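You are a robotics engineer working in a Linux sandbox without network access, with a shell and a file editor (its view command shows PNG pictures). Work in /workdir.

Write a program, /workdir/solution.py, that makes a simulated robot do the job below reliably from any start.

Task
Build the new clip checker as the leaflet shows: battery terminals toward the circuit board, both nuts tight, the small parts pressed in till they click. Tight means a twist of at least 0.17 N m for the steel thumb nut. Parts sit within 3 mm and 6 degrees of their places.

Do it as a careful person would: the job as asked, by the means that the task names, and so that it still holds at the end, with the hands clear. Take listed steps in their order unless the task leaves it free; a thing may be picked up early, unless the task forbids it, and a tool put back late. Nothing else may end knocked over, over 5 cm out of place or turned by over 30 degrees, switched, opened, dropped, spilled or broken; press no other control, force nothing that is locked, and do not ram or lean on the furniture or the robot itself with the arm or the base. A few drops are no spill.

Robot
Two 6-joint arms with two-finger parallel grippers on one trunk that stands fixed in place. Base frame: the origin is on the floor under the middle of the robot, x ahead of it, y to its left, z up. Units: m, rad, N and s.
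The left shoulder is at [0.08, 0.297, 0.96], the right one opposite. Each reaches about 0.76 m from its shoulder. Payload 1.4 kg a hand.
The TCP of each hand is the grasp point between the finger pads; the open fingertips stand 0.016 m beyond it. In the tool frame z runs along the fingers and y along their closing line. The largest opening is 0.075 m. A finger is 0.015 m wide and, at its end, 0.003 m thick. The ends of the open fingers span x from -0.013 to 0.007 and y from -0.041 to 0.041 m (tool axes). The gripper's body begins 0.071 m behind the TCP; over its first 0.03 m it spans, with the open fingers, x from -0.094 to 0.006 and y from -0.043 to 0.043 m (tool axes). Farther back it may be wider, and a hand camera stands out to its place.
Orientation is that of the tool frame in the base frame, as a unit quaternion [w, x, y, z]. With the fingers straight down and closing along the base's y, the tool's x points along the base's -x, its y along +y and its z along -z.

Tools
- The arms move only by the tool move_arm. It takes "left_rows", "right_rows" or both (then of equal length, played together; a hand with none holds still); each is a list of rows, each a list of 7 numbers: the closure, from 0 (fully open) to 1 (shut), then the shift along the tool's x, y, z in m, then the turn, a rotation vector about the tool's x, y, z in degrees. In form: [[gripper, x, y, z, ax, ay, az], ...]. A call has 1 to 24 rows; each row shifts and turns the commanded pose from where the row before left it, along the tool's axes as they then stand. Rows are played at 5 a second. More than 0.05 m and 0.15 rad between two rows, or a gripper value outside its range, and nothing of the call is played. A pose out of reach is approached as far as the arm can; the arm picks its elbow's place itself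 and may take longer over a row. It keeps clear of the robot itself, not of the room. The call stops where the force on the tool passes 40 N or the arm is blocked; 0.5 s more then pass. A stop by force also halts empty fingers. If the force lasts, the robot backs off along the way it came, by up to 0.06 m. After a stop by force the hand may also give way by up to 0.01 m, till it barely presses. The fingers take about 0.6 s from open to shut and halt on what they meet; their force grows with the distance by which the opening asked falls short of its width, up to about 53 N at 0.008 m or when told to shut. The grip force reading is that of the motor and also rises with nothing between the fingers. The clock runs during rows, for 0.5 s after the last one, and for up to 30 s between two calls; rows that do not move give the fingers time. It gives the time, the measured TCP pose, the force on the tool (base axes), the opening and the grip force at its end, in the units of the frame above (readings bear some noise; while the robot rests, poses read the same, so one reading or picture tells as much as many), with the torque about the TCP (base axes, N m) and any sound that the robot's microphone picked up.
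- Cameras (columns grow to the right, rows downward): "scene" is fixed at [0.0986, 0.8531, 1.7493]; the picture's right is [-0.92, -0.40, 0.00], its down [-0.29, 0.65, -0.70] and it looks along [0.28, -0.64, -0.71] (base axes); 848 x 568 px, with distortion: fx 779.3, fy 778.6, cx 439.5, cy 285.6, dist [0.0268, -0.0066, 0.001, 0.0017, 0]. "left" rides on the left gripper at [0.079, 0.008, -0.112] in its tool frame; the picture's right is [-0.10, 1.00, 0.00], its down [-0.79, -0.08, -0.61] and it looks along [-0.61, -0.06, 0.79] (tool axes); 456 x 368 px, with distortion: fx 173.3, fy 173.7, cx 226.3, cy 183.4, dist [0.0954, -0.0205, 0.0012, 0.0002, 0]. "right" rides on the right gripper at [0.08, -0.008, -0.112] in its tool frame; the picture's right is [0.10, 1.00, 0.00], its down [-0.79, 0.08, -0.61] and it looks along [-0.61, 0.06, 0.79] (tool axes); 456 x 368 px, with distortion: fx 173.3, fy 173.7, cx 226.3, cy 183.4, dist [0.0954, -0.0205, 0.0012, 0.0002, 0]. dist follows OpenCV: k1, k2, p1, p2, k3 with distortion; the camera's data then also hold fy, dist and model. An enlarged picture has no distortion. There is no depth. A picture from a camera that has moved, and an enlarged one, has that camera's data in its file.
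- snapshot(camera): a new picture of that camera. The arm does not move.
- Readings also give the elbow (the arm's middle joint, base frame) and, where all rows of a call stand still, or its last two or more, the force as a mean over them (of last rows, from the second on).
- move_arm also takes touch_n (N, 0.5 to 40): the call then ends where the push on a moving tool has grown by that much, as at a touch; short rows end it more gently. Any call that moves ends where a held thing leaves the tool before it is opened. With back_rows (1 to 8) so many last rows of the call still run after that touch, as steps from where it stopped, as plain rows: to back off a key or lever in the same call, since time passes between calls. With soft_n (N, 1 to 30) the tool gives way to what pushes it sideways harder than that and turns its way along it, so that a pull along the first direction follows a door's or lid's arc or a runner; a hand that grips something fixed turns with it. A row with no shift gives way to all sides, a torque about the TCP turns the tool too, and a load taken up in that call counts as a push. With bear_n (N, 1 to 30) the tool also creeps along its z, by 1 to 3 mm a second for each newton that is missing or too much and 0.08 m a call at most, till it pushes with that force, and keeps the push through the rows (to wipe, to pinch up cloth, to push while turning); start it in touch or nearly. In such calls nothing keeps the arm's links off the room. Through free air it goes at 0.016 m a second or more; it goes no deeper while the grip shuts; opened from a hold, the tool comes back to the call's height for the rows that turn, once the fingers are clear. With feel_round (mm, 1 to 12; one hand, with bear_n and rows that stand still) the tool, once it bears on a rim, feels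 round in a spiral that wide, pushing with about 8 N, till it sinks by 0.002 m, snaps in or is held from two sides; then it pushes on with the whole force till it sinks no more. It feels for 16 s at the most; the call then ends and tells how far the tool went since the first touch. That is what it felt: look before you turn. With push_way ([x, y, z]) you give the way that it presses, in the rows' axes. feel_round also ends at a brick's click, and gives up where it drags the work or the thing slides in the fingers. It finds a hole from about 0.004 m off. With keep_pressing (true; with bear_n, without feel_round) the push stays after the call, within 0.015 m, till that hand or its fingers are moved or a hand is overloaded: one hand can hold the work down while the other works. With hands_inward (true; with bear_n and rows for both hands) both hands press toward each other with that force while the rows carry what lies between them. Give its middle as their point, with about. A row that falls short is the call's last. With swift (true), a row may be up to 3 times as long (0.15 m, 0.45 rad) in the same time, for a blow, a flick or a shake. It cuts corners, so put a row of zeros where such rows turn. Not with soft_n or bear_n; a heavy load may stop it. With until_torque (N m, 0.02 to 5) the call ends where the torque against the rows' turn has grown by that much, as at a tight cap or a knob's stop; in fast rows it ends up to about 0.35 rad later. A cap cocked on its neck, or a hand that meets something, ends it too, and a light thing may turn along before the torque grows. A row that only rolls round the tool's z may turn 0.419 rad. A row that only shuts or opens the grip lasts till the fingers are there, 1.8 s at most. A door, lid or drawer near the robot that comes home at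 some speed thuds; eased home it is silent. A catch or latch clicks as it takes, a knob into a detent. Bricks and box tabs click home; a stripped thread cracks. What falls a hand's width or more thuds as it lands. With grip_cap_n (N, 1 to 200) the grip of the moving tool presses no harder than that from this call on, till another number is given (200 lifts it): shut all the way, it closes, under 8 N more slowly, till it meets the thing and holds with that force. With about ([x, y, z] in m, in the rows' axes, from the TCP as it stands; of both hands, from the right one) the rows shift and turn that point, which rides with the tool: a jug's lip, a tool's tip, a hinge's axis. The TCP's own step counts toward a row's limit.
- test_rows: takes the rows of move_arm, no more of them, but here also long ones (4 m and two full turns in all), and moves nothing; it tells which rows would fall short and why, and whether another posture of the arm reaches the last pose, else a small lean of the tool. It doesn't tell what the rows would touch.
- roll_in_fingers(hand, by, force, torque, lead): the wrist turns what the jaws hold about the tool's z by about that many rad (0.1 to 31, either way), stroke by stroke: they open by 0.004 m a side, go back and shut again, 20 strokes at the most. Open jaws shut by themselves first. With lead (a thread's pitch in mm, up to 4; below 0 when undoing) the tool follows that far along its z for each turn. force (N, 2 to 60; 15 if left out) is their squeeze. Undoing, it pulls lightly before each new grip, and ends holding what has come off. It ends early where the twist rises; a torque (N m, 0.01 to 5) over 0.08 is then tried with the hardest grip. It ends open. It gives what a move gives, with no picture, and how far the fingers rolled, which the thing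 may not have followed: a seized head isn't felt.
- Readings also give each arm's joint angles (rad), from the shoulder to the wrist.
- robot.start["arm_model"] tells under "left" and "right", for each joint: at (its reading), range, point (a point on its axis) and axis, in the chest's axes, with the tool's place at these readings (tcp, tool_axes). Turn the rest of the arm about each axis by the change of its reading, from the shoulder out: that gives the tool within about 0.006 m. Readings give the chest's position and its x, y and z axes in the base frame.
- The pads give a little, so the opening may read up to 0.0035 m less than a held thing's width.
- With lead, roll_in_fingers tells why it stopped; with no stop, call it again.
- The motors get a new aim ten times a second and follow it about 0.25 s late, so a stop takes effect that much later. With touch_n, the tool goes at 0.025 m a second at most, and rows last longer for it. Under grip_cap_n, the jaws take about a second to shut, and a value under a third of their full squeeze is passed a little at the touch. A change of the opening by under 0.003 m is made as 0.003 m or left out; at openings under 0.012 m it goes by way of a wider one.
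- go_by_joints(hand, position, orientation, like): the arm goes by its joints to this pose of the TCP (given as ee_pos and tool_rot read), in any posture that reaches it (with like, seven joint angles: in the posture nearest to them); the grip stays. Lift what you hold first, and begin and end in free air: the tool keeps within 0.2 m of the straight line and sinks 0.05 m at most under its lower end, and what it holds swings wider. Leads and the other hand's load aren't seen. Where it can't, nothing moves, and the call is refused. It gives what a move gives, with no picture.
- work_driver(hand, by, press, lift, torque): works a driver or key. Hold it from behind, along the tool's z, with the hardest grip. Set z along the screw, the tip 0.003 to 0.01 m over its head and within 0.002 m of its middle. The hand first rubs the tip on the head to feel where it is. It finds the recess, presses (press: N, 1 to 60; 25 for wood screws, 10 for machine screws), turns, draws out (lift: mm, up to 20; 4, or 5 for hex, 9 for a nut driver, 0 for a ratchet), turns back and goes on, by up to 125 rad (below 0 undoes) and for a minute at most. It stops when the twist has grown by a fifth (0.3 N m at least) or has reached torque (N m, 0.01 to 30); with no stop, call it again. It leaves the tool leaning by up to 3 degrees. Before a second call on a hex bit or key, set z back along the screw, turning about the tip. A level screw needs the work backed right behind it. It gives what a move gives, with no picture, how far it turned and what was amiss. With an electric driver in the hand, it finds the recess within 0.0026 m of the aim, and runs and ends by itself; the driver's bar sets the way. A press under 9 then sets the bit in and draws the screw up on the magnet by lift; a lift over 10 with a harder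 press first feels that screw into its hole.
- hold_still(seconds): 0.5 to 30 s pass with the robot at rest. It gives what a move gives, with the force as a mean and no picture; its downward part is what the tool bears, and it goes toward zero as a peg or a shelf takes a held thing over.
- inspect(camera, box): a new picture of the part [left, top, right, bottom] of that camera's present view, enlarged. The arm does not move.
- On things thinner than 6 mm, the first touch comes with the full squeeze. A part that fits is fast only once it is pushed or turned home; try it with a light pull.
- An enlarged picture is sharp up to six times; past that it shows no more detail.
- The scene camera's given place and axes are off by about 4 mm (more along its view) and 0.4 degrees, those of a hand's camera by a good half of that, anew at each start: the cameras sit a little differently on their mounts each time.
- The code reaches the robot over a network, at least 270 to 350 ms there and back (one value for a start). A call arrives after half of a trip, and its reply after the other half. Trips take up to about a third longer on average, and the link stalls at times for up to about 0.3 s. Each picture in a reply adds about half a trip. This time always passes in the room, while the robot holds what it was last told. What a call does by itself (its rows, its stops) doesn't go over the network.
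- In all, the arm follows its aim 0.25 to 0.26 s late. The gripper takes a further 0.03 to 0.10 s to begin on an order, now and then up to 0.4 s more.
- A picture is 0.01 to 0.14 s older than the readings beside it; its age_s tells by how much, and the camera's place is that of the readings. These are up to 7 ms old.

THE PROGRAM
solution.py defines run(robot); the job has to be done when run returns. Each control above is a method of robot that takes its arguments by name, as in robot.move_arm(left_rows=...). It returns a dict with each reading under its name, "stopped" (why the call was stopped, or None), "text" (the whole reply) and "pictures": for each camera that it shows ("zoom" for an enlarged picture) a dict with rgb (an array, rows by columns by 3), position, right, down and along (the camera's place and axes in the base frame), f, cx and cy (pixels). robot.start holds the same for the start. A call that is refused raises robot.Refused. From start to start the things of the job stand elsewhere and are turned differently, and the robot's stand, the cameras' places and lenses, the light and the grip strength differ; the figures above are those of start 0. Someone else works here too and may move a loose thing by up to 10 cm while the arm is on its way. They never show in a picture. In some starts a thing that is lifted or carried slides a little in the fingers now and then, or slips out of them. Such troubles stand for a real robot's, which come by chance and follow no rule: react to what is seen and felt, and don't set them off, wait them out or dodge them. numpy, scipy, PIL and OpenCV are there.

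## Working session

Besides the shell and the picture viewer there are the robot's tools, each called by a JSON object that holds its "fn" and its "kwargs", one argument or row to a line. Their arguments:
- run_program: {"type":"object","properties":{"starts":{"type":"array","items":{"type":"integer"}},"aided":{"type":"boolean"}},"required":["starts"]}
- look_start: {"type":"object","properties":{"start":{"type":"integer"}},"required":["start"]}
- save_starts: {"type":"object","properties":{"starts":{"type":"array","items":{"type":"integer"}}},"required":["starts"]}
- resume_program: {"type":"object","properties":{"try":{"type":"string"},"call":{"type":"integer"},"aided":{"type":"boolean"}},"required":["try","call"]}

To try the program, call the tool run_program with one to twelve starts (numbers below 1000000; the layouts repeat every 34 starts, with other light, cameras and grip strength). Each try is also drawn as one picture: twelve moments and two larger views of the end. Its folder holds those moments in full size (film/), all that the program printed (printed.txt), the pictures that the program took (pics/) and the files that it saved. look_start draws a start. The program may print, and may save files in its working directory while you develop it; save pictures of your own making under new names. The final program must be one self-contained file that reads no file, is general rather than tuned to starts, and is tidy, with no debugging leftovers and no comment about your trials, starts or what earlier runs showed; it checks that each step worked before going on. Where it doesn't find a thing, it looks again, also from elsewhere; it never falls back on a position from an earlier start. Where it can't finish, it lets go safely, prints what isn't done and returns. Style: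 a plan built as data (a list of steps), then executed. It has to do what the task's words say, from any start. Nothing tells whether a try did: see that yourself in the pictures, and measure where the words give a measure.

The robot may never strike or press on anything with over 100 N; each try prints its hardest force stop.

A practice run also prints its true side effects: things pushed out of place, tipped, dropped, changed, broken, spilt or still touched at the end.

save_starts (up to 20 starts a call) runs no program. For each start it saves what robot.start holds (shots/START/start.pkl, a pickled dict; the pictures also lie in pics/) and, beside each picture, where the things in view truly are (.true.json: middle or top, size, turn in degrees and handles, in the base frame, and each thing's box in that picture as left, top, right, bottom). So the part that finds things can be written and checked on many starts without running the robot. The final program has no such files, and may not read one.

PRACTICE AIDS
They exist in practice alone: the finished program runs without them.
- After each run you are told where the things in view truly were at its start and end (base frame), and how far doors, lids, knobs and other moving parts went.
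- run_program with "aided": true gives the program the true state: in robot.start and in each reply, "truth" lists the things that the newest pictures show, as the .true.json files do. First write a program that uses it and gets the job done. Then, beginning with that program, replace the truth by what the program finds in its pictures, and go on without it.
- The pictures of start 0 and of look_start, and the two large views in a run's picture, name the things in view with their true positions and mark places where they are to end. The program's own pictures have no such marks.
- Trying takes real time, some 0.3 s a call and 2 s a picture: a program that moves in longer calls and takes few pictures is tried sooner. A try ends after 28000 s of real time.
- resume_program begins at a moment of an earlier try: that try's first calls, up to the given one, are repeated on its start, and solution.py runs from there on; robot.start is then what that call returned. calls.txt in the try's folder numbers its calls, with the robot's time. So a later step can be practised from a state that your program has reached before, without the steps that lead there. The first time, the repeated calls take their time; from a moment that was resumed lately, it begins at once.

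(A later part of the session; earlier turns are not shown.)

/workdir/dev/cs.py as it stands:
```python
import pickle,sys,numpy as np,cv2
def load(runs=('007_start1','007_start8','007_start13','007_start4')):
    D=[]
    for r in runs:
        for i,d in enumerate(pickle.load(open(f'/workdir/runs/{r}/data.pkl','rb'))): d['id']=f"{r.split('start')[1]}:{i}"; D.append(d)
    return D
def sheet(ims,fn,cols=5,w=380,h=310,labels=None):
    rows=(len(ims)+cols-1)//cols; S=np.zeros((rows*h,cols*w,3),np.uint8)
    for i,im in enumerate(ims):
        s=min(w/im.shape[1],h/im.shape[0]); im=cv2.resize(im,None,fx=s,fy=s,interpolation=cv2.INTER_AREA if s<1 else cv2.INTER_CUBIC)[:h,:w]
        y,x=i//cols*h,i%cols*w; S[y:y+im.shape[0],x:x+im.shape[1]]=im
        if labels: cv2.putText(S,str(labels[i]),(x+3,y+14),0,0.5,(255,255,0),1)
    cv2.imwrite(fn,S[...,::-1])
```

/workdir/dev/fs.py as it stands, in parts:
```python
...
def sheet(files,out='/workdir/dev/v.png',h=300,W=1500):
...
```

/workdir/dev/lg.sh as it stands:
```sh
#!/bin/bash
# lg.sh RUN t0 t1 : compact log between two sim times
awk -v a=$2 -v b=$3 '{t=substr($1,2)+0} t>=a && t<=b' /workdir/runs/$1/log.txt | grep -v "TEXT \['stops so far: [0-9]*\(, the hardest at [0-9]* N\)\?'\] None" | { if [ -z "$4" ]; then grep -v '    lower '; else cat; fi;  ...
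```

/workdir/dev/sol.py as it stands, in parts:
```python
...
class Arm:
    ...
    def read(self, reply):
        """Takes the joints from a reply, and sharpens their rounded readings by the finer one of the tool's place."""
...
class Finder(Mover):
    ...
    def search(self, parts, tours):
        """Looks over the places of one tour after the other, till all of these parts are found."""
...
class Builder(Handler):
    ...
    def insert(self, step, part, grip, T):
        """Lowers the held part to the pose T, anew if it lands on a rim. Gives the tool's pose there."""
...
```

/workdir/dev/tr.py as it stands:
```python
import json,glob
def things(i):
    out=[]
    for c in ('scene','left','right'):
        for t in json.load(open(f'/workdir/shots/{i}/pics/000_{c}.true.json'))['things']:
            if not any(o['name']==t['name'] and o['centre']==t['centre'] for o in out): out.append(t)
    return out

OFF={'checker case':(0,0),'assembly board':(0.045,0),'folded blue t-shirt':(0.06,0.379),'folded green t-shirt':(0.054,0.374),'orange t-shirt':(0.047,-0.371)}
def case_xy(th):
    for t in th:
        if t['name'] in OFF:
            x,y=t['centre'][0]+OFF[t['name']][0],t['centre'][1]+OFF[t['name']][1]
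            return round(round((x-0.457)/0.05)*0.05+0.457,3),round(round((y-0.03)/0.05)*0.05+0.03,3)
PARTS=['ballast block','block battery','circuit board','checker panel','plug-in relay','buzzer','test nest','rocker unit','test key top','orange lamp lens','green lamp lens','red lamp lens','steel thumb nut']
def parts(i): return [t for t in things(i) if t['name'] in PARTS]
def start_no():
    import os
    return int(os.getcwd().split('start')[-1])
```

```bash
cd /workdir; grep -n "calibrated" runs/028_start*/log.txt | cut -c1-420; grep "c10[0-9][0-9]\]\|c9[0-9][0-9]\]" runs/028_start17/log.txt | head -0; awk '{t=substr($1,2)+0} t>=2005 && t<=2034' runs/028_start17/log.txt | cut -c1-60; head -3 runs/028_start17/calls.txt | cut -c1-300
```

```text
runs/028_start0/log.txt:3:[71s c28] calibrated left 11 rms [0.44 0.5  0.82 1.43 2.82 3.2 ] faults [  4.07  -1.16  -1.71 -19.01 -13.61 -17.7   -0.    19.86 -24.6  116.92 -65.7   -0.    -1.18  -1.09  -0.29   0.24   0.46  -1.39  -0.    -0.     2.04  -0.57  -0.28   1.34   2.34   4.38   0.44] case [511.18  73.94 749.7 ] worst [1.59 0.5  0.25 0.92 0.8  0.88 0.67 1.53 0.38 0.94 0.64]
runs/028_start0/log.txt:5:[157s c56] calibrated right 11 rms [0.76 0.72 0.67 2.13 2.93 1.69] faults [-28.86   9.99  -9.9  -65.02  -6.96  70.42   0.    12.66 -35.94 168.08  67.92  -0.    -1.56   0.21   0.57   2.22   1.18  -0.71 -24.93  -2.94   4.98  -0.72   0.49   3.08  -2.23   2.42   1.3 ] case [511.18  73.94 749.7 ] worst [0.4  1.38 0.95 0.33 0.98 0.63 1.12 0.51 0.9  1.06 1.49]
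runs/028_start1/log.txt:3:[64s c27] calibrated left 11 rms [0.54 0.85 0.69 3.16 3.61 2.12] faults [  9.71   4.21  -5.8   60.95  19.93  44.49  -0.     9.67   7.28  96.55 102.83  -0.    -1.1    0.29  -0.43  -0.22   0.61  -0.39   0.    -0.     0.4   -0.56  -0.93   1.91   0.82   1.67  -0.65] case [441.53  24.48 749.7 ] worst [0.51 0.76 0.35 0.73 1.12 0.61 0.6  1.97 1.03 0.66 0.98]
runs/028_start1/log.txt:5:[139s c52] calibrated right 11 rms [0.48 0.44 0.67 2.74 3.36 2.36] faults [-21.36   1.75   7.33   0.62  12.5  -33.03   0.     3.6  -12.57  82.74  26.9    0.    -2.14   0.1    0.25   0.27   0.14   0.62 -20.51   3.19   0.6   -0.57   0.97   0.49  -2.12  -2.99  -0.94] case [441.53  24.48 749.7 ] worst [1.02 0.48 0.78 0.39 0.99 0.75 0.37 0.5  0.82 0.75 1.42]
runs/028_start10/log.txt:3:[72s c29] calibrated left 11 rms [0.59 0.46 0.8  3.74 3.92 2.19] faults [ -9.92  -2.94  13.16 -13.29 -16.83  -9.38   0.     9.29 -11.5  111.27  62.93   0.    -1.17  -0.58  -0.95  -0.32   0.73  -0.05  -0.    -0.     2.1   -0.91  -0.8    1.16   0.07   1.53   0.41] case [408.04 -21.5  749.7 ] worst [0.42 1.17 0.64 0.73 1.19 1.38 0.29 0.54 0.28 1.32 1.03]
runs/028_start10/log.txt:5:[140s c53] calibrated right 11 rms [0.64 0.45 0.5  2.74 3.87 1.33] faults [-5.57  4.16 11.86 14.45 30.67  2.58 -0.   -4.05 -7.3  70.72  4.53 -0.   -1.88 -0.23  0.65  0.78 -0.17  0.2   4.77  3.01  2.01 -0.86  0.64  0.47 -1.58 -0.11 -0.12] case [408.04 -21.5  749.7 ] worst [0.28 0.37 1.03 0.98 0.62 0.83 0.9  1.4  0.39 0.63 0.69]
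runs/028_start11/log.txt:3:[77s c31] calibrated left 11 rms [0.59 0.85 0.49 2.4  3.42 2.99] faults [  0.8    2.82  -0.39 -87.47 -44.9   24.21   0.    12.87 -24.42 143.29 126.86  -0.    -0.74  -0.83  -0.8    0.99   0.88   0.52   0.     0.     4.69  -0.21  -0.81   1.66   0.41  -2.03  -0.27] case [476.31  68.45 749.7 ] worst [0.43 0.9  0.83 0.37 2.04 0.63 0.6  0.77 1.37 1.   0.77]
runs/028_start11/log.txt:5:[152s c57] calibrated right 11 rms [0.52 0.49 0.32 2.69 2.47 1.82] faults [-28.5   -2.04  -4.25  16.84  -3.94 -60.94   0.     8.5   -1.13 113.04 203.81  -0.    -2.46  -0.66  -0.75   0.69   0.98  -0.15  12.71  -0.36  -0.52  -0.73   0.56   0.53  -1.93  -2.04  -1.4 ] case [476.31  68.45 749.7 ] worst [0.81 0.52 0.41 1.07 0.37 0.17 1.02 0.31 0.57 0.31 0.57]
runs/028_start13/log.txt:3:[76s c29] calibrated left 11 rms [0.7  0.59 0.77 3.06 4.19 2.2 ] faults [ -1.3    0.15   3.67  62.77   4.16  24.57   0.     7.36  -1.06  93.33 104.96  -0.    -1.11  -0.51  -0.33  -0.21   0.99  -0.75  -0.    -0.    -1.61  -1.43  -0.67   1.24   1.91   1.62  -0.32] case [390.63  77.8  749.7 ] worst [0.81 1.4  0.87 0.71 0.72 1.27 1.55 0.57 0.16 1.32 0.7 ]
runs/028_start13/log.txt:5:[152s c55] calibrated right 11 rms [0.61 0.58 0.97 2.82 2.95 2.1 ] faults [-16.58  -0.89 -11.91 -16.39  27.6   18.82  -0.    23.61   7.82 126.    63.88   0.    -2.17  -0.24  -0.06   0.69   0.43  -0.81 -29.67   4.16   0.2   -1.03   0.8    0.33  -3.76   1.01   0.16] case [390.63  77.8  749.7 ] worst [0.86 1.24 0.32 0.72 1.32 0.5  1.22 1.33 0.62 1.58 1.14]
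runs/028_start16/log.txt:3:[74s c30] calibrated left 11 rms [0.53 0.43 0.52 2.6  2.67 1.64] faults [ -1.04  -2.02  -3.2  -58.06 -21.62  12.65  -0.    12.76 -13.85 157.03 146.3    0.    -1.82  -0.3   -0.44   0.54   0.04  -0.28  -0.     0.     2.12  -0.91  -0.75   1.54   0.49  -1.03  -0.05] case [420.99 -26.96 749.7 ] worst [0.56 1.04 0.69 0.33 0.7  0.99 0.71 0.74 0.39 0.68 0.96]
runs/028_start16/log.txt:5:[149s c56] calibrated right 11 rms [0.46 0.47 0.77 2.43 2.95 2.6 ] faults [-26.13   5.6   -4.34 -11.45 -18.73 -25.22   0.     3.99  -2.61  91.75  33.96   0.    -2.17   0.23  -0.41  -0.09   0.92  -0.79   5.26  -2.58   0.55  -0.44   1.07   0.14  -1.35  -1.04  -0.81] case [420.99 -26.96 749.7 ] worst [0.87 0.47 0.12 0.57 0.99 0.56 0.39 0.65 1.05 0.97 1.47]
runs/028_start17/log.txt:3:[76s c29] calibrated left 11 rms [1.04 1.03 1.03 2.69 3.24 3.21] faults [-13.96  -1.79  -8.5   78.53  16.82  -8.75   0.    22.25  -7.56 156.32 -31.86  -0.    -1.43  -1.     0.33   1.3    1.33  -0.3   -0.    -0.    -0.71   0.06  -0.04   3.27   1.36   2.3    0.19] case [495.97  33.45 749.7 ] worst [0.94 3.12 0.8  0.71 0.94 0.8  0.86 2.28 1.3  1.25 0.91]
runs/028_start17/log.txt:5:[156s c56] calibrated right 11 rms [1.05 0.88 0.78 2.54 3.73 1.87] faults [  7.76  -4.51 -14.02  63.78  14.15 -17.63   0.    35.57 -18.59 143.27   1.93  -0.    -1.69  -2.23  -1.25  -0.38   0.66  -0.28   0.41  -1.03  -2.22  -0.15   0.12   1.61  -1.3    0.22  -0.39] case [495.97  33.45 749.7 ] worst [0.96 0.94 0.48 1.2  0.25 2.58 1.78 1.3  1.1  0.93 0.81]
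runs/028_start4/log.txt:3:[85s c30] calibrated left 11 rms [0.52 0.42 0.33 2.32 2.28 1.45] faults [ -2.98  -4.89   5.76  -7.    27.01 -25.44   0.    18.17  -6.11 136.46  63.02   0.    -1.26   0.1    0.86   0.11  -0.28  -0.44  -0.    -0.     2.81  -1.25  -0.1    1.22   1.56   1.51   0.55] case [409.37  85.28 749.7 ] worst [0.12 0.38 0.25 0.45 0.54 0.32 0.88 1.46 0.53 0.57 0.16]
runs/028_start4/log.txt:5:[160s c55] calibrated right 11 rms [0.55 0.36 0.65 2.99 2.09 1.46] faults [ -1.19  -4.92   0.12   9.01  -0.07  39.4   -0.    15.26   0.71 130.68  64.27   0.    -2.    -0.61  -0.2    0.04  -0.33   0.22   5.35   1.49  -1.22  -1.1    0.94   0.38  -1.5    2.54   0.54] case [409.37  85.28 749.7 ] worst [0.85 0.38 1.37 0.5  0.49 0.63 0.86 0.43 0.37 0.71 1.32]
runs/028_start8/log.txt:3:[79s c31] calibrated left 11 rms [0.57 0.43 0.45 2.12 3.17 2.1 ] faults [  3.7   -1.75   4.04 -25.25   7.91  25.59  -0.     5.83  -5.53 135.61  57.72  -0.    -0.79   0.24  -0.53  -0.26   0.16  -0.64  -0.    -0.     3.19  -1.11  -0.41   1.86   0.93  -0.61  -0.41] case [461.79 127.27 749.7 ] worst [0.18 0.85 1.11 0.34 0.38 0.52 0.4  0.87 0.32 0.89 1.36]
runs/028_start8/log.txt:5:[151s c55] calibrated right 11 rms [0.46 0.44 0.48 2.23 2.07 1.73] faults [ -5.3   -7.99   9.51 -15.95  19.78 -30.     0.     6.26  -1.29  69.64 183.94  -0.    -2.5    0.79  -0.77  -0.23   0.45  -0.18  -2.24   3.51  -0.24  -1.14   0.29   0.29  -1.69  -2.25  -0.69] case [461.79 127.27 749.7 ] worst [0.88 0.26 0.95 0.61 0.61 0.66 0.87 0.47 0.47 0.65 0.43]
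[2007s c864]   TEXT ['stops so far: 2'] None
[2007s c865] fit96 held panel pics [192] share 0.60 len 2285
[2007s c865]   give True [495.97  33.45 787.7 ] tilt 0.0 lea
[2011s c866]   TEXT ['stops so far: 2'] None
[2016s c867]   TEXT ['stops so far: 2'] None
[2016s c868] fit97 held panel pics [193] share 0.60 len 2282
[2016s c869] fit98 case pics [194] share 0.00 len 0 at [496.
[2021s c870]   TEXT ['stops so far: 2'] None
[2026s c871]   TEXT ['stops so far: 2'] None
[2027s c872]   TEXT ['stops so far: 3, the hardest at 40 N',
[2029s c873]   TEXT ['stops so far: 3, the hardest at 40 N']
[2032s c874]   TEXT ['stops so far: 4, the hardest at 40 N',
[2032s c874] TROUBLE the case does not show where it was
[2034s c875]   TEXT ['stops so far: 5, the hardest at 40 N',
1 1.7 s go_by_joints
2 3.1 s go_by_joints
3 5.3 s go_by_joints
```

View /workdir/runs/028_start17/film.png

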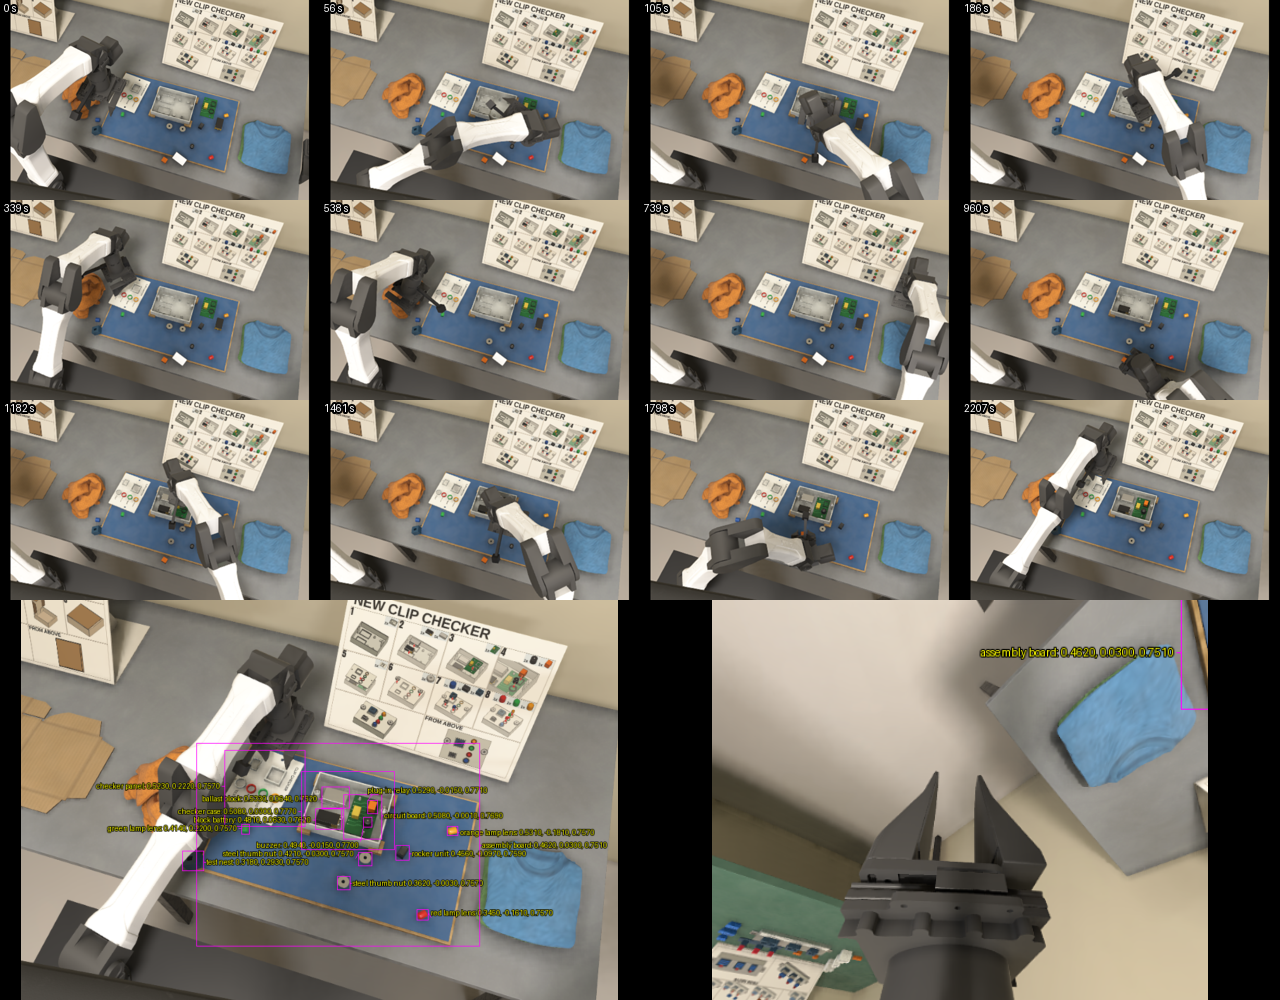

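```bash
cd /workdir; ls runs/028_start17/film; sed -n 866,882p runs/028_start17/calls.txt; grep -n "c872\]" runs/028_start17/log.txt | cut -c1-700; tail -5 runs/028_start17/log.txt | cut -c1-400; cat runs/028_start17/printed.txt | tail -5
```

```text
00_0s.png
01_56s.png
02_105s.png
03_186s.png
04_339s.png
05_538s.png
06_739s.png
07_960s.png
08_1182s.png
09_1461s.png
10_1798s.png
11_2207s.png
866 2011.3 s move_arm
867 2016.2 s move_arm
868 2016.7 s inspect
869 2017.9 s inspect
870 2021.0 s move_arm
871 2025.8 s move_arm
872 2027.3 s move_arm
873 2029.0 s move_arm
874 2031.6 s move_arm
875 2033.7 s move_arm
876 2036.3 s move_arm
877 2038.8 s move_arm
878 2041.0 s move_arm
879 2043.4 s move_arm
880 2045.6 s move_arm
881 2048.0 s move_arm
882 2050.1 s move_arm
439:[2027s c872]   TEXT ['stops so far: 3, the hardest at 40 N', 'stopped in row 2 (left hand): the force on the tool passed its limit at 40 N (the readings are from after the stop); the commanded pose is now the measured one'] stopped in row 2 (left hand): the force on the tool passed its limit at 40 N (the readings are from after the stop); the commanded pose is now the measured one
    raise Hopeless(f'the {part.name} is nowhere to be seen')
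<run_path>.Hopeless: the panel is nowhere to be seen

[2204s c946]   TEXT ['stops so far: 76, the hardest at 40 N', 'stopped in row 6 (left hand): the force on the tool passed its limit at 40 N (the readings are from after the stop); the commanded pose is now the measured one'] stopped in row 6 (left hand): the force on the tool passed its limit at 40 N (the readings are from after the stop); the commanded pose is now the measured one
[2206s c947]   TEXT ['stops so far: 77, the hardest at 40 N', 'stopped in row 6 (left hand): the force on the tool passed its limit at 40 N (the readings are from after the stop); the commanded pose is now the measured one'] stopped in row 6 (left hand): the force on the tool passed its limit at 40 N (the readings are from after the stop); the commanded pose is now the measured one
relay: the fingers do not get round the relay
relay: the fingers do not get round the relay
relay: the case does not show where it was
panel: the case does not show where it was
failed
```

View /workdir/runs/028_start17/film/11_2207s.png

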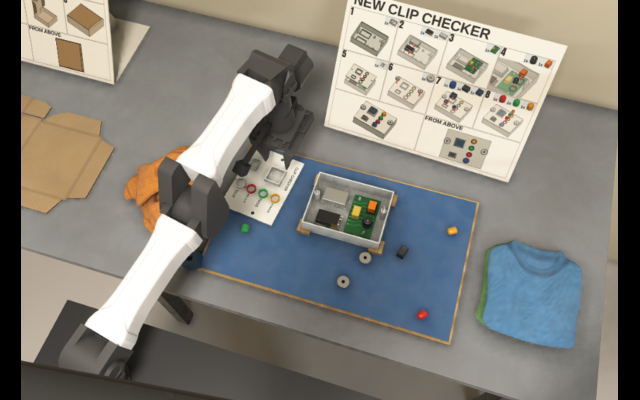

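```bash
cd /workdir; python3 - <<'E'
import pickle,numpy as np
np.set_printoptions(precision=3,suppress=True)
for n in (191,192,193,194):
    d=pickle.load(open(f'runs/028_start17/seen/{n}.pkl','rb')); print(n,d['arm'],d['joints'],d['tool'][:3,3],d['tool'][:3,0])
E
ls runs/028_start17/seen | sort -n | tail -3
```

```text
191 left [0.19  1.169 0.681 1.211 1.552 0.079] [0.525 0.214 0.807] [-0.994  0.105  0.   ]
192 left [0.192 1.189 0.628 1.226 1.56  0.084] [0.531 0.213 0.809] [-0.995  0.103 -0.016]
193 left [0.431 1.023 0.845 1.218 1.564 2.005] [0.511 0.057 0.836] [ 0.007 -1.    -0.015]
194 left [0.431 1.023 0.845 1.218 1.564 2.005] [0.511 0.057 0.836] [ 0.007 -1.    -0.015]
192.pkl
193.pkl
194.pkl
```

```bash
cd /workdir; python3 - <<'E'
import re,glob
for s in (1,4,10,13,17):
    L=open(f'runs/028_start{s}/log.txt').read().split('\n'); step='';mode='';last=None;lean=''
    for i,l in enumerate(L):
        if 'STEP' in l: step=' '.join(l.split()[4:6])
        if '  give' in l: mode='grip'; lean=re.search(r'lean (\S+)',l).group(1)
        if ' measure ' in l: mode='tips'
        if 'TEXT' in l and ('heard' in l or 'blocked' in l):
            nxt=[x for x in L[i+1:i+3] if ' press ' in x]; prev=[x for x in L[max(0,i-3):i] if ' press ' in x]
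            print(s,step,mode,'lean',lean[:4],re.findall(r'heard: \w+|blocked',l)[:2],'|',re.sub(' +',' ',(nxt or prev or [''])[-1 if not nxt else 0].split(']',1)[-1]),'' if nxt else '(prev)')
E
```

```text
1 buzzer cpu grip lean 0.69 ['heard: snap'] |  press 8 [-1.14 0.32 -4.02] [ 0.36 0.49 -0.06] F [2.9 3.1 7.5] lag [ 0. 0.04 0.02 -0. -0.01 0. ] 
1 relay cpu tips lean 11.8 ['heard: snap'] |  press 20 [-2.05 -1.18 -5.59] [-0.44 0.38 0.23] F [ 4.5 4.8 19.2] lag [-0. 0.12 0.06 0.01 0. 0. ] 
1 key top grip lean 0.16 ['heard: snap'] |  press 12 [-3.3 -0.69 -4.35] [-0.18 0.74 -0.18] F [ 0.2 0.3 12.3] lag [-0. 0.06 0.03 0.03 -0.04 0.01] 
1 rocker cpu tips lean 0.13 ['heard: snap'] |  press 20 [-2.6 0.16 -4.87] [ 0.01 0.32 -0.2 ] F [ 1.5 -1.5 19.4] lag [-0. 0.11 0.05 -0.02 0. 0. ] 
1 nest cpu grip lean 0.70 ['heard: snap'] |  press 20 [-2.52 3.21 -7.66] [ 0.69 0.55 -0.09] F [-0.7 1. 19.2] lag [ 0. 0.11 0.07 0.06 0.08 -0. ] 
1 red lens grip lean 1.18 ['heard: snap'] |  press 20 [-0.62 -0.3 -4.14] [ 0.21 0.05 -0.08] F [-3.5 1.7 18.1] lag [-0. 0.11 0.06 -0.03 0.1 -0.01] 
1 green lens grip lean 1.46 ['heard: snap'] |  press 16 [-3.23 0.5 -5.58] [ 0.01 1.04 -0.08] F [ 2. -1.6 14.9] lag [ 0. 0.09 0.06 0.05 -0.05 0.01] 
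1 orange lens grip lean 44.9 ['blocked', 'blocked'] |  press 24 [ -1.97 -1.08 -13.06] [-1.62 -0.75 0.63] F [-4.1 -0.3 25. ] lag [-0.01 0.16 0.06 0. 0.37 0.01] (prev)
4 buzzer cpu grip lean 7.02 ['heard: snap'] |  press 28 [-1.79 3.32 -6.28] [ 2.08 -0.45 -0.96] F [-1.5 -1.5 26.4] lag [-0.01 0.14 0.08 -0.06 0.15 0. ] 
4 relay cpu grip lean 24.3 ['heard: snap'] |  press 24 [-5.53 5.04 -5.99] [1.77 1.23 0.06] F [ 1. 0.4 23.3] lag [-0. 0.13 0.07 0.08 0.25 0. ] 
4 key top grip lean 3.38 ['heard: snap'] |  press 12 [-1.49 -0.12 -2.74] [ 0.22 0.23 -0.11] F [-0.7 0.1 11.9] lag [-0. 0.05 0.03 0.01 -0.04 -0. ] 
4 rocker cpu grip lean 44.8 ['heard: snap'] |  press 20 [-0.75 2.55 -6.68] [0.89 0.8 0.1 ] F [-2.8 -0.4 21. ] lag [0. 0.08 0.05 0.02 0.3 0. ] 
4 rocker cpu grip lean 44.8 ['heard: pop'] |  press 20 [-0.75 2.55 -6.68] [0.89 0.8 0.1 ] F [-2.8 -0.4 21. ] lag [0. 0.08 0.05 0.02 0.3 0. ] (prev)
4 nest cpu tips lean 2.94 ['heard: snap'] |  press 20 [-1.38 0.24 -3.04] [ 0.29 -0.12 -0.03] F [-1.1 0.8 17.8] lag [-0. 0.1 0.05 0. -0.01 -0. ] 
4 red lens grip lean 1.88 ['heard: snap'] |  press 16 [-0.58 0.4 -1.5 ] [ 0.17 -0.09 0.03] F [-1.3 2.1 15.2] lag [-0. 0.08 0.03 -0.08 0.03 -0. ] 
4 green lens grip lean 4.40 ['heard: snap'] |  press 20 [-0.41 1.26 -2.35] [0.86 0.29 0.29] F [-2.3 0.7 17.5] lag [-0. 0.09 0.06 -0.09 0.07 -0.01] 
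4 orange lens grip lean 2.83 ['heard: snap'] |  press 24 [-0.77 1.34 -3.93] [0.91 0.01 0.05] F [ 0.3 -0.6 23.7] lag [-0. 0.13 0.07 -0.05 0.11 -0. ] 
10 buzzer cpu grip lean 0.15 ['heard: snap'] |  press 24 [-3.13 2.81 -7.19] [ 0.5 0.07 -0.09] F [-1. -0.1 22.1] lag [-0. 0.15 0.05 0.03 0.1 0. ] 
10 relay cpu tips lean 2.02 ['heard: snap'] |  press 20 [-0.75 -1.03 -3.7 ] [-0.15 0.22 -0.02] F [ 4.5 1.9 19.3] lag [ 0. 0.1 0.06 0.01 -0. -0. ] 
10 key top grip lean 0.09 ['heard: snap'] |  press 12 [-0.92 1.02 -3.28] [0.05 0.27 0.06] F [ 1.4 0.4 11. ] lag [-0. 0.05 0.03 -0.03 -0.03 -0. ] 
17 buzzer cpu grip lean 20.1 ['heard: snap'] |  press 16 [-0.56 -0.58 -2.15] [0.08 0.47 0.11] F [ 4.4 4.1 16.5] lag [ 0. 0.09 0.06 0.03 0.01 -0. ] 
17 relay cpu grip lean 52.2 ['blocked', 'blocked'] |  press 20 [ -5.41 4.36 -12.09] [1.3 2.27 0.93] F [ 1.5 -2. 20.6] lag [ 0. 0.13 0.09 0.15 0.19 -0.01] (prev)
17 relay cpu tips lean 52.2 ['heard: snap', 'blocked'] |  press 24 [-5.64 -0.7 -8.65] [-0.57 1.38 0.38] F [-2. -1.2 23.8] lag [-0. 0.15 0.1 0.08 -0. -0. ] (prev)
```

```bash
cd /workdir; for s in 0 8 11; do echo == $s; W=170 dev/lg.sh 028_start$s 380 900 | tail -14; done; python3 - <<'E'
import sys; sys.path.insert(0,'/workdir/dev')
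from tr import things
for s in (0,8,11):
    t=things(s); print(s,[(k if isinstance(k,str) else k.get('name'), (t[k] if isinstance(k,str) else k)) for k in t if 'nut' in str(k) or 'batt' in str(k)].__repr__()[:900])
E
```

```text
== 0
[390s] fit9 nut [56, 57] share 0.73 len 207 at [359.4 16.3 760.6] tilt 0.9 lead nut ways [0.78] rivals {'rocker': 0.25}
[420s] fit10 key top [58, 59] share 0.63 len 153 at [600.2 16.2 759.3] tilt 0.5 lead key top ways [0.13 0.03] rivals {}
[436s] fit11 green lens [60, 61] share 0.63 len 96 at [313.2 -19.7 757.7] tilt 89.7 lead green lens ways [0.48] rivals {}
[451s] fit12 circuit board [62, 63] share 0.63 len 1081 at [548.5 -66.4 745.9] tilt 0.3 lead circuit board ways [] rivals {}
[462s] fit13 rocker [64, 65] share 0.63 len 215 at [291.3 -77.8 744.9] tilt 0.8 lead rocker ways [0.74 0.62 0.54] rivals {}
[475s] fit14 red lens [66, 67] share 0.53 len 91 at [ 383.1 -116.5 755.8] tilt 87.7 lead red lens ways [0.58] rivals {}
[493s] fit15 ballast [68, 69] share 0.70 len 431 at [ 633.5 -123.8 749.2] tilt 13.1 lead ballast ways [] rivals {'battery': 0.49}
[510s] fit16 battery [70, 71] share 0.08 len 320 at [ 547.2 -135.9 761. ] tilt 88.6 lead battery ways [] rivals {}
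[522s] fit17 relay [72, 73] share 0.85 len 102 at [ 315. -149.2 756.1] tilt 0.5 lead relay ways [0.87 0.62 0.56] rivals {}
[522s] lead battery 0.35 [ 626.46 -161.3 754.89]
[547s] fit18 battery [74, 75] share 0.28 len 340 at [ 628.1 -160.5 743.6] tilt 161.6 lead battery ways [] rivals {}
== 8
[388s] fit10 ballast [58, 59] share 0.64 len 388 at [248.3 72.3 750.6] tilt 14.4 lead ballast ways [] rivals {'battery': 0.5}
[411s] fit11 green lens [60, 61] share 0.51 len 95 at [589.1 51.2 745.7] tilt 91.2 lead green lens ways [0.57] rivals {}
[424s] fit12 key top [62, 63] share 0.74 len 137 at [250.9 24.5 749.9] tilt 0.7 lead key top ways [0.13 0.12] rivals {}
[438s] fit13 relay [64, 65] share 0.83 len 105 at [358.5 -3.5 757. ] tilt 1.3 lead relay ways [0.86 0.63 0.57] rivals {}
[455s] fit14 circuit board [66, 67] share 0.59 len 1125 at [502. -11.8 749. ] tilt 0.4 lead circuit board ways [] rivals {}
[468s] fit15 orange lens [68, 69] share 0.70 len 93 at [286.2 -49.2 760.3] tilt 89.5 lead orange lens ways [0.47] rivals {}
[483s] fit16 red lens [70, 71] share 0.47 len 86 at [245.2 -64. 746.1] tilt 80.4 lead red lens ways [0.29] rivals {}
[512s] fit17 buzzer [72, 73] share 0.70 len 99 at [ 593. -127.3 744.9] tilt 90.9 lead buzzer ways [0.87 0.38 0.35] rivals {}
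[512s] lead battery 0.50 [667.35 -78.21 752.52]
== 11
[390s] fit11 green lens [60, 61] share 0.63 len 88 at [345.1 -61.9 756.2] tilt 86.3 lead green lens ways [0.52] rivals {}
[405s] fit12 circuit board [62, 63] share 0.65 len 1126 at [513.4 -71. 748.4] tilt 0.4 lead circuit board ways [] rivals {}
[419s] fit13 rocker [64, 65] share 0.67 len 219 at [400.8 -92.3 757.4] tilt 1.1 lead rocker ways [0.74 0.65 0.59] rivals {'nut': 0.26}
[430s] fit14 battery [66, 67] share 0.68 len 389 at [257.7 -93.2 752.7] tilt 14.4 lead battery ways [] rivals {'ballast': 0.63}
[441s] fit15 ballast [68, 69] share 0.64 len 429 at [ 600.6 -133. 752.8] tilt 12.4 lead ballast ways [] rivals {}
[452s] fit16 orange lens [70, 71] share 0.70 len 89 at [ 420.4 -155.4 760.4] tilt 88.7 lead orange lens ways [0.33] rivals {}
[452s] lead nut 0.42 [561.75 320.11 763.08]
[478s] fit17 nut [72, 73] share 0.23 len 158 at [573.7 315.5 753.5] tilt 84.9 lead nut ways [-0.42] rivals {}
[478s] lead nut 0.40 [583.93 304.64 751.83]
[509s] fit18 nut [74, 75, 76] share 0.30 len 202 at [586.3 294.8 755.6] tilt 88.0 lead nut ways [0.17] rivals {}
0 [('block battery', {'name': 'block battery', 'centre': [0.561, -0.128, 0.758], 'size': [0.049, 0.026, 0.017], 'yaw': 147.0, 'tilt': 0, 'foot_top_z': [0.75, 0.767], 'box': [411, 238, 431, 253]}), ('steel thumb nut', {'name': 'steel thumb nut', 'centre': [0.358, 0.022, 0.757], 'size': [0.025, 0.025, 0.014], 'yaw': -37.0, 'tilt': 0, 'foot_top_z': [0.75, 0.764], 'box': [488, 326, 503, 339]}), ('steel thumb nut', {'name': 'steel thumb nut', 'centre': [0.415, 0.185, 0.757], 'size': [0.025, 0.025, 0.014], 'yaw': -142.0, 'tilt': 0, 'foot_top_z': [0.75, 0.764], 'box': [415, 384, 432, 400]})]
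8 [('block battery', {'name': 'block battery', 'centre': [0.303, 0.143, 0.758], 'size': [0.049, 0.026, 0.017], 'yaw': 65.0, 'tilt': 0, 'foot_top_z': [0.75, 0.767], 'box': [455, 272, 492, 309]}), ('steel thumb nut', {'name': 'steel thumb nut', 'centre': [0.265, 0.245, 0.757], 'size': [0.025, 0.025, 0.014], 'yaw': -105.0, 'tilt': 0, 'foot_top_z': [0.75, 0.764], 'box': [485, 344, 507, 365]}), ('steel thumb nut', {'name': 'steel thumb nut', 'centre': [0.29, 0.417, 0.747], 'size': [0.025, 0.025, 0.014], 'yaw': 24.0, 'tilt': 180, 'foot_top_z': [0.74, 0.754], 'box': [443, 475, 467, 501]})]
11 [('block battery', {'name': 'block battery', 'centre': [0.243, -0.088, 0.754], 'size': [0.049, 0.026, 0.017], 'yaw': 146.0, 'tilt': 14, 'foot_top_z': [0.739, 0.769], 'box': [579, 266, 613, 296]}), ('steel thumb nut', {'name': 'steel thumb nut', 'centre': [0.321, 0.367, 0.747], 'size': [0.025, 0.025, 0.014], 'yaw': 148.0, 'tilt': 180, 'foot_top_z': [0.74, 0.754], 'box': [383, 479, 406, 503]}), ('steel thumb nut', {'name': 'steel thumb nut', 'centre': [0.246, 0.126, 0.748], 'size': [0.025, 0.025, 0.014], 'yaw': 37.0, 'tilt': 14, 'foot_top_z': [0.737, 0.76], 'box': [532, 363, 552, 382]})]
```

```bash
cd /workdir; cat dev/sv.py dev/t23.py dev/fs.py dev/tr.py; ls runs | tr '\n' ' '; du -sh runs
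```

```text
"""survey data helpers"""
import pickle,glob,sys,time,os
os.environ.setdefault('OMP_NUM_THREADS','1'); os.environ.setdefault('OPENBLAS_NUM_THREADS','1')
os.makedirs('/tmp/m',exist_ok=True); os.chdir('/tmp/m'); sys.path.insert(0,'/workdir/dev')
from sol import *
import tr
from cs import sheet
NAMES={'ballast block':'ballast','block battery':'battery','circuit board':'circuit board','checker panel':'panel','plug-in relay':'relay','buzzer':'buzzer','test nest':'nest','rocker unit':'rocker','test key top':'key top','orange lamp lens':'orange lens','green lamp lens':'green lens','red lamp lens':'red lens','steel thumb nut':'nut'}
RUNS={int(r.split('start')[1]):r for r in sorted(glob.glob('/workdir/runs/01[01]_start*')) if os.path.exists(r+'/survey.pkl')}
def seen(run,n,white=None):
    d=pickle.load(open(f'{run}/seen/{n}.pkl','rb')); p=Picture(d['rgb'],d['f'],d['centre'],d['camera'],white[d['arm']] if white else d['white']); p.number=n; p.arm=d['arm']; p.tool=d['tool']; p.opening=d['opening']
    p.hand=(fingers(d['opening']),d['tool'])
    return p
def truth(st,case):
    M=case@inv(pose(rot(2,-np.pi/2),[*tr.case_xy(tr.things(st)),MAT]))
    return [(NAMES[t['name']],move(M,np.array(t['centre'],float)),t) for t in tr.parts(st)]
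def survey(st):
    S=pickle.load(open(RUNS[st]+'/survey.pkl','rb'))
    return S,[seen(RUNS[st],n,S['white']) for n in range(S['first'],S['last']+1)],truth(st,S['case'])
from sv import *
from m1 import setup
for st in [int(a) for a in sys.argv[1:]] or RUNS:
    S,P,Tr=survey(st); m,b=setup(st); b.case=S['case']; b.parts=[Part(n) for n in list(KINDS)+['nut']]
    for p in P: p.hide_behind([(CASE,b.case),p.hand])
    F=Finder(m,b); t=time.time(); MATCHES.clear(); L=F.leads(b.parts,P,[]); out=[]
    for name,T in L:
        kind=KINDS[name]; fit=[f for n,f,_,_ in MATCHES if f.pose is T][0]
        c=move(T,(kind.shape.low+kind.shape.high)/2)
        d=min(norm(c-x) for n,x,_ in Tr if n==name)/MM
        rivals=[f.worth*f.share for n,f,miss,_ in MATCHES if miss<0.14 and f.share>0.33 and (n==name and min(norm(f.pose[:2,3]-x[:2]) for n2,x,_ in Tr)>0.03 and not any(norm(f.pose[:2,3]-T2[:2,3])<KINDS[n2].shape.radius for n2,T2 in L))]
        r=max(rivals or [0])/fit.worth/fit.share
        if d>7 or r>0.5 or fit.share<0.42: out.append(f"{name[:4]} {fit.share:.2f}"+(f' r{r:.1f}' if r>0.5 else '')+(f' D{d:.0f} '+min(Tr,key=lambda a:norm(a[1]-c))[0]*bool(min(norm(a[1]-c) for a in Tr)<0.012) if d>7 else ''))
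    print(st,f'{time.time()-t:.0f}s n{len(MATCHES)} leads {len(L)}',[p.name for p in b.parts if p.name not in [n for n,_ in L]],' | '.join(out),flush=True)
"""fs.py RUN n1 n2 ... : sheet of fit overlays -> dev/v.png"""
import sys,glob,cv2,numpy as np
def sheet(files,out='/workdir/dev/v.png',h=300,W=1500):
    rows=[[]]
    for f in files:
        im=cv2.imread(f); s=min(h/im.shape[0],500/im.shape[1]); im=cv2.resize(im,None,fx=s,fy=s,interpolation=cv2.INTER_AREA if s<1 else cv2.INTER_CUBIC)
        im=np.pad(im,((0,h-im.shape[0]+2),(0,3),(0,0))); cv2.putText(im,f.split('/')[-1][:-4],(3,14),0,0.5,(0,255,255),1)
        if sum(i.shape[1] for i in rows[-1])+im.shape[1]>W: rows.append([])
        rows[-1].append(im)
    rows=[np.hstack(r) for r in rows]; w=max(r.shape[1] for r in rows)
    cv2.imwrite(out,np.vstack([np.pad(r,((0,0),(0,w-r.shape[1]),(0,0))) for r in rows]))
if __name__=='__main__':
    run=sorted(glob.glob(f'/workdir/runs/{sys.argv[1]}*'))[0]
    sheet([f for n in sys.argv[2:] for f in sorted(glob.glob(f'{run}/fits/{n}_*.jpg'))])
import json,glob
def things(i):
    out=[]
    for c in ('scene','left','right'):
        for t in json.load(open(f'/workdir/shots/{i}/pics/000_{c}.true.json'))['things']:
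            if not any(o['name']==t['name'] and o['centre']==t['centre'] for o in out): out.append(t)
    return out

OFF={'checker case':(0,0),'assembly board':(0.045,0),'folded blue t-shirt':(0.06,0.379),'folded green t-shirt':(0.054,0.374),'orange t-shirt':(0.047,-0.371)}
def case_xy(th):
    for t in th:
        if t['name'] in OFF:
            x,y=t['centre'][0]+OFF[t['name']][0],t['centre'][1]+OFF[t['name']][1]
            return round(round((x-0.457)/0.05)*0.05+0.457,3),round(round((y-0.03)/0.05)*0.05+0.03,3)
PARTS=['ballast block','block battery','circuit board','checker panel','plug-in relay','buzzer','test nest','rocker unit','test key top','orange lamp lens','green lamp lens','red lamp lens','steel thumb nut']
def parts(i): return [t for t in things(i) if t['name'] in PARTS]
def start_no():
    import os
    return int(os.getcwd().split('start')[-1])
002_start1 003_start1 004_start1 005_start1 005_start3 006_start1 006_start13 006_start4 006_start8 007_start1 007_start13 007_start4 007_start8 008_start1 008_start4 008_start9 009_start1 009_start7 009_start9 010_start13 010_start6 011_start0 011_start1 011_start10 011_start11 011_start12 011_start15 011_start4 011_start5 011_start8 012_start0 013_start0 014_start0 015_start0 016_start16 016_start17 016_start19 016_start4 016_start6 016_start8 017_start16 018_start16 019_start16 019_start8 020_start17 020_start8 021_start17 021_start8 022_start8 023_start8 024_start8 025_start17 025_start8 026_start1 026_start17 026_start19 026_start8 027_start8 028_start0 028_start1 028_start10 028_start11 028_start13 028_start16 028_start17 028_start4 028_start8 3.2G	runs
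```

```bash
cd /workdir; for s in 0 8 11 17; do echo == $s; grep -h " lead \|missing" runs/028_start$s/log.txt | grep -v " fit" | cut -c1-70 | tr -s ' ' | head -24 | tr '\n' ';'; echo; done; cat dev/exp.py | head -60
```

```text
== 0
[249s c98] lead panel 0.66 [571.78 275.02 748.03];[249s c98] lead circuit board 0.67 [546.25 -67.83 748.29];[249s c98] lead ballast 0.61 [ 632.44 -122.81 750.07];[249s c98] lead battery 0.63 [ 561.51 -141.48 758.81];[249s c98] lead nest 0.64 [344.64 230.09 761.76];[249s c98] lead nut 0.70 [420.52 181.5 755.75];[249s c98] lead rocker 0.62 [290.35 -76.9 746.92];[249s c98] lead nut 0.61 [359.22 16.93 757.83];[249s c98] lead relay 0.56 [ 314.1 -146.85 761.14];[249s c98] lead orange lens 0.69 [411.47 131.65 757.06];[249s c98] lead green lens 0.66 [313.72 -21.48 754.74];[249s c98] lead red lens 0.66 [ 384. -116.03 756.35];[249s c98] lead key top 0.53 [598.16 13.08 756.95];[249s c98] lead buzzer 0.54 [615.6 83.6 758. ];[522s c179] lead battery 0.35 [ 626.46 -161.3 754.89];
== 8
[238s c97] lead panel 0.64 [454.18 335.67 748.81];[238s c97] lead circuit board 0.62 [500.79 -11.01 747.41];[238s c97] lead ballast 0.67 [246.74 73.38 750.34];[238s c97] lead battery 0.64 [305.13 140.72 757.62];[238s c97] lead nest 0.71 [547.96 109.43 760.12];[238s c97] lead nut 0.56 [293.97 418.74 744.44];[238s c97] lead nut 0.56 [268.11 244.27 756.57];[238s c97] lead key top 0.65 [249.88 25.07 748.1 ];[238s c97] lead relay 0.57 [359.3 -1.76 763.35];[238s c97] lead rocker 0.55 [352.72 142.53 755.89];[238s c97] lead orange lens 0.74 [286.39 -49.18 758.73];[238s c97] lead buzzer 0.64 [ 591.52 -128.57 745.94];[238s c97] lead red lens 0.62 [243.68 -64.61 749.04];[238s c97] lead green lens 0.55 [588.89 49.69 745.01];[512s c181] lead battery 0.50 [667.35 -78.21 752.52];
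== 11
[239s c98] lead panel 0.70 [493.88 253.03 748.71];[239s c98] lead circuit board 0.67 [514.38 -73.65 749.61];[239s c98] lead battery 0.66 [257.77 -94.96 752.69];[239s c98] lead ballast 0.66 [ 600.36 -134.31 753. ];[239s c98] lead nest 0.67 [379.86 -2.83 761.91];[239s c98] lead nut 0.60 [342.62 358.89 744.12];[239s c98] lead nut 0.69 [262.96 117.23 746.05];[239s c98] lead rocker 0.63 [402.35 -91.31 758.55];[239s c98] lead relay 0.63 [566.43 151.02 760.29];[239s c98] lead key top 0.63 [350.46 104.32 757.17];[239s c98] lead orange lens 0.70 [ 421.28 -156.1 759.93];[239s c98] lead green lens 0.63 [343.5 -58.79 755.34];[239s c98] lead red lens 0.66 [287.03 -30. 756.45];[239s c98] lead buzzer 0.51 [258.05 71.45 749.42];[452s c162] lead nut 0.42 [561.75 320.11 763.08];[478s c169] lead nut 0.40 [583.93 304.64 751.83];
== 17
[247s c98] lead panel 0.61 [504.57 235.75 749.59];[247s c98] lead circuit board 0.49 [ 537.67 -107.04 747.39];[247s c98] lead ballast 0.55 [293.68 -48.32 756.01];[247s c98] lead battery 0.47 [ 473.09 -163.2 755.34];[247s c98] lead nest 0.46 [299.49 300.13 748.32];[247s c98] lead nut 0.51 [409.85 -27.79 759.68];[247s c98] lead nut 0.53 [405.72 25.72 759.43];[247s c98] lead key top 0.58 [347.51 315.26 749.03];[247s c98] lead relay 0.53 [272.16 5.14 747.65];[247s c98] lead orange lens 0.64 [ 519.11 -181.62 756.53];[247s c98] lead red lens 0.60 [ 331.68 -161.31 755.25];[247s c98] lead rocker 0.41 [446.1 -96.46 757.22];[247s c98] lead buzzer 0.56 [354.82 -82.14 757.82];[247s c98] lead green lens 0.59 [398.64 226.2 755.75];[511s c176] lead nut 0.44 [336.92 293.08 758.97];[532s c183] lead nut 0.40 [ 684.08 -199.22 753.64];[724s c257] lead nut 0.46 [ 683.19 -271.77 752.41];[752s c264] lead nut 0.35 [686.89 -77.15 756.62];[766s c268] missing ['nut'];[1280s c535]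 lead buzzer 0.78 [353.99 -85.54 758.61];[1300s c541] missing [];[1344s c558] lead buzzer 0.55 [354.24 -83.77 759.3 ];[1355s c562] missing [];[1450s c604] lead buzzer 0.58 [355.05 -77.16 757.43];
import sys,time,pickle,os; sys.path.insert(0,'/workdir/dev')
from kin import *
np.set_printoptions(precision=2,suppress=True,linewidth=170)
LOG=open('log.txt','a')
def log(*a): print(*a,file=LOG,flush=True)
def cam_pose(p): return pose(np.c_[p['right'],p['down'],p['along']],p['position'])
class Rig:
    def __init__(s,robot):
        s.robot=robot; s.r=robot.start; s.cmd={}; s.g={'left':0,'right':0}; s.n=0; s.data=[]
        s.mount={h:inv(read_pose(s.r,h))@cam_pose(s.r['pictures'][h]) for h in SIDE}
        s.pics=s.r['pictures']
    def jump(s,h,T):
        x,y,z,w=Rotation.from_matrix(T[:3,:3]).as_quat()
        s.r=s.robot.go_by_joints(hand=h,position=[float(v) for v in T[:3,3]],orientation=[w,x,y,z]); s.cmd[h]=T.copy()
    def play(s,h,Ts,g=None,**k):
        if g is not None: s.g[h]=g
        for i in range(0,len(Ts),24):
            rows=[]
            for T in Ts[i:i+24]:
                rows.append(step_row(s.cmd[h],T,s.g[h])); s.cmd[h]=T.copy()
            s.r=s.robot.move_arm(**{h+'_rows':rows},**k)
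            if s.r['stopped']: log('STOP',s.r['stopped']); break
        return s.r
    def line(s,h,B,step=0.04,A=None):
        A=s.cmd[h] if A is None else A; w=rotvec(inv(A)@B)
        n=int(max(np.linalg.norm(B[:3,3]-A[:3,3])/step,np.linalg.norm(w)/0.14))+1
        return [pose(A[:3,:3]@expm(w*t),A[:3,3]+(B[:3,3]-A[:3,3])*t) for t in np.arange(1,n+1)/n]
    def go(s,h,B,**k): return s.play(h,s.line(h,B),**k)
    def shot(s,cam,p=None,radius=None,tag='',box=None):
        c=s.pics[cam]
        if p is not None:
            C=cam_pose(c) if cam=='scene' else read_pose(s.r,cam)@s.mount[cam]
            v=inv(C)@np.r_[p,1]; x,y=v[:2]/v[2]; r2=x*x+y*y; k=1+c['dist'][0]*r2+c['dist'][1]*r2*r2
            u,w=c['cx']+c['f']*x*k,c['cy']+c['f']*y*k; H,W=c['rgb'].shape[:2]
            b=max(c['f']*radius/v[2],H/12); a=b*W/H
            a=min(a,W/2);b=min(b,H/2)
            u=np.clip(u,a,W-a);w=np.clip(w,b,H-b)
            box=[int(u-a),int(w-b),int(u+a),int(w+b)]
        z=s.robot.inspect(camera=cam,box=box)['pictures']['zoom']
        d=dict(z,cam=cam,tag=tag,box=box,r={k:v for k,v in s.r.items() if k not in('pictures','text')},cmd=dict(s.cmd))
        s.data.append(d); pickle.dump(s.data,open('data.pkl','wb'))
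        return d
    def view(s,h,p,dist,heading,pitch,roll=0,aim=12):
        R=lean_pose([0,0,0],heading,pitch,roll)[:3,:3]
        d=R@np.array([-np.sin(np.radians(aim)),0,np.cos(np.radians(aim))])
        return pose(R,np.array(p)-d*dist-R@s.mount[h][:3,3])
```

```bash
cd /workdir; grep -h "fit.* battery\|fit.* nut" runs/028_start8/log.txt runs/028_start11/log.txt | cut -c1-130; W=130 dev/lg.sh 028_start17 240 520 | grep "fit.* nut"; python3 - <<'E'
import sys; sys.path.insert(0,'/workdir/dev')
from fs import sheet
import glob,re
fs=sorted(glob.glob('runs/028_start0/fits/16_*'))
for s,pat in ((8,'battery'),(11,'nut'),(17,'nut')):
    for l in open(f'runs/028_start{s}/log.txt'):
        m=re.search(r'fit(\d+) '+pat+r' pics.*share (\S+)',l)
        if m and float(m.group(2))<0.38: fs+=sorted(glob.glob(f'runs/028_start{s}/fits/{m.group(1)}_*'))[:2]; break
sheet(fs,h=260,W=1400)
E
```

```text
[290s c105] fit4 nut pics [46, 47] share 0.63 len 317 at [295.  418.2 748.7] tilt 179.5 lead nut ways [0.65] rivals {'buzzer': 0.3
[324s c117] fit6 nut pics [50, 51] share 0.71 len 205 at [269.1 244.1 758.6] tilt 0.4 lead nut ways [0.51] rivals {'buzzer': 0.23,
[354s c127] fit8 ballast pics [54, 55] share 0.09 len 330 at [291.4 153.2 765. ] tilt 90.9 lead battery ways [] rivals {'battery':
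[318s c115] fit6 nut pics [50, 51] share 0.74 len 213 at [264.1 117.1 752.5] tilt 13.6 lead nut ways [0.35] rivals {'buzzer': 0.26
[430s c154] fit14 battery pics [66, 67] share 0.68 len 389 at [257.7 -93.2 752.7] tilt 14.4 lead battery ways [] rivals {'ballast'
[478s c169] fit17 nut pics [72, 73] share 0.23 len 158 at [573.7 315.5 753.5] tilt 84.9 lead nut ways [-0.42] rivals {}
[509s c177] fit18 nut pics [74, 75, 76] share 0.30 len 202 at [586.3 294.8 755.6] tilt 88.0 lead nut ways [0.17] rivals {}
[373s] fit8 buzzer [54, 55] share 0.30 len 98 at [424.3 28.5 759.6] tilt 81.2 lead nut ways [ 0.58 -0.26 -0.3 ] rivals {'nut': 0.1
[402s] fit10 nut [58, 59] share 0.69 len 207 at [409.4 -28.9 759.9] tilt 0.9 lead nut ways [0.55] rivals {'buzzer': 0.28, 'rocker'
```

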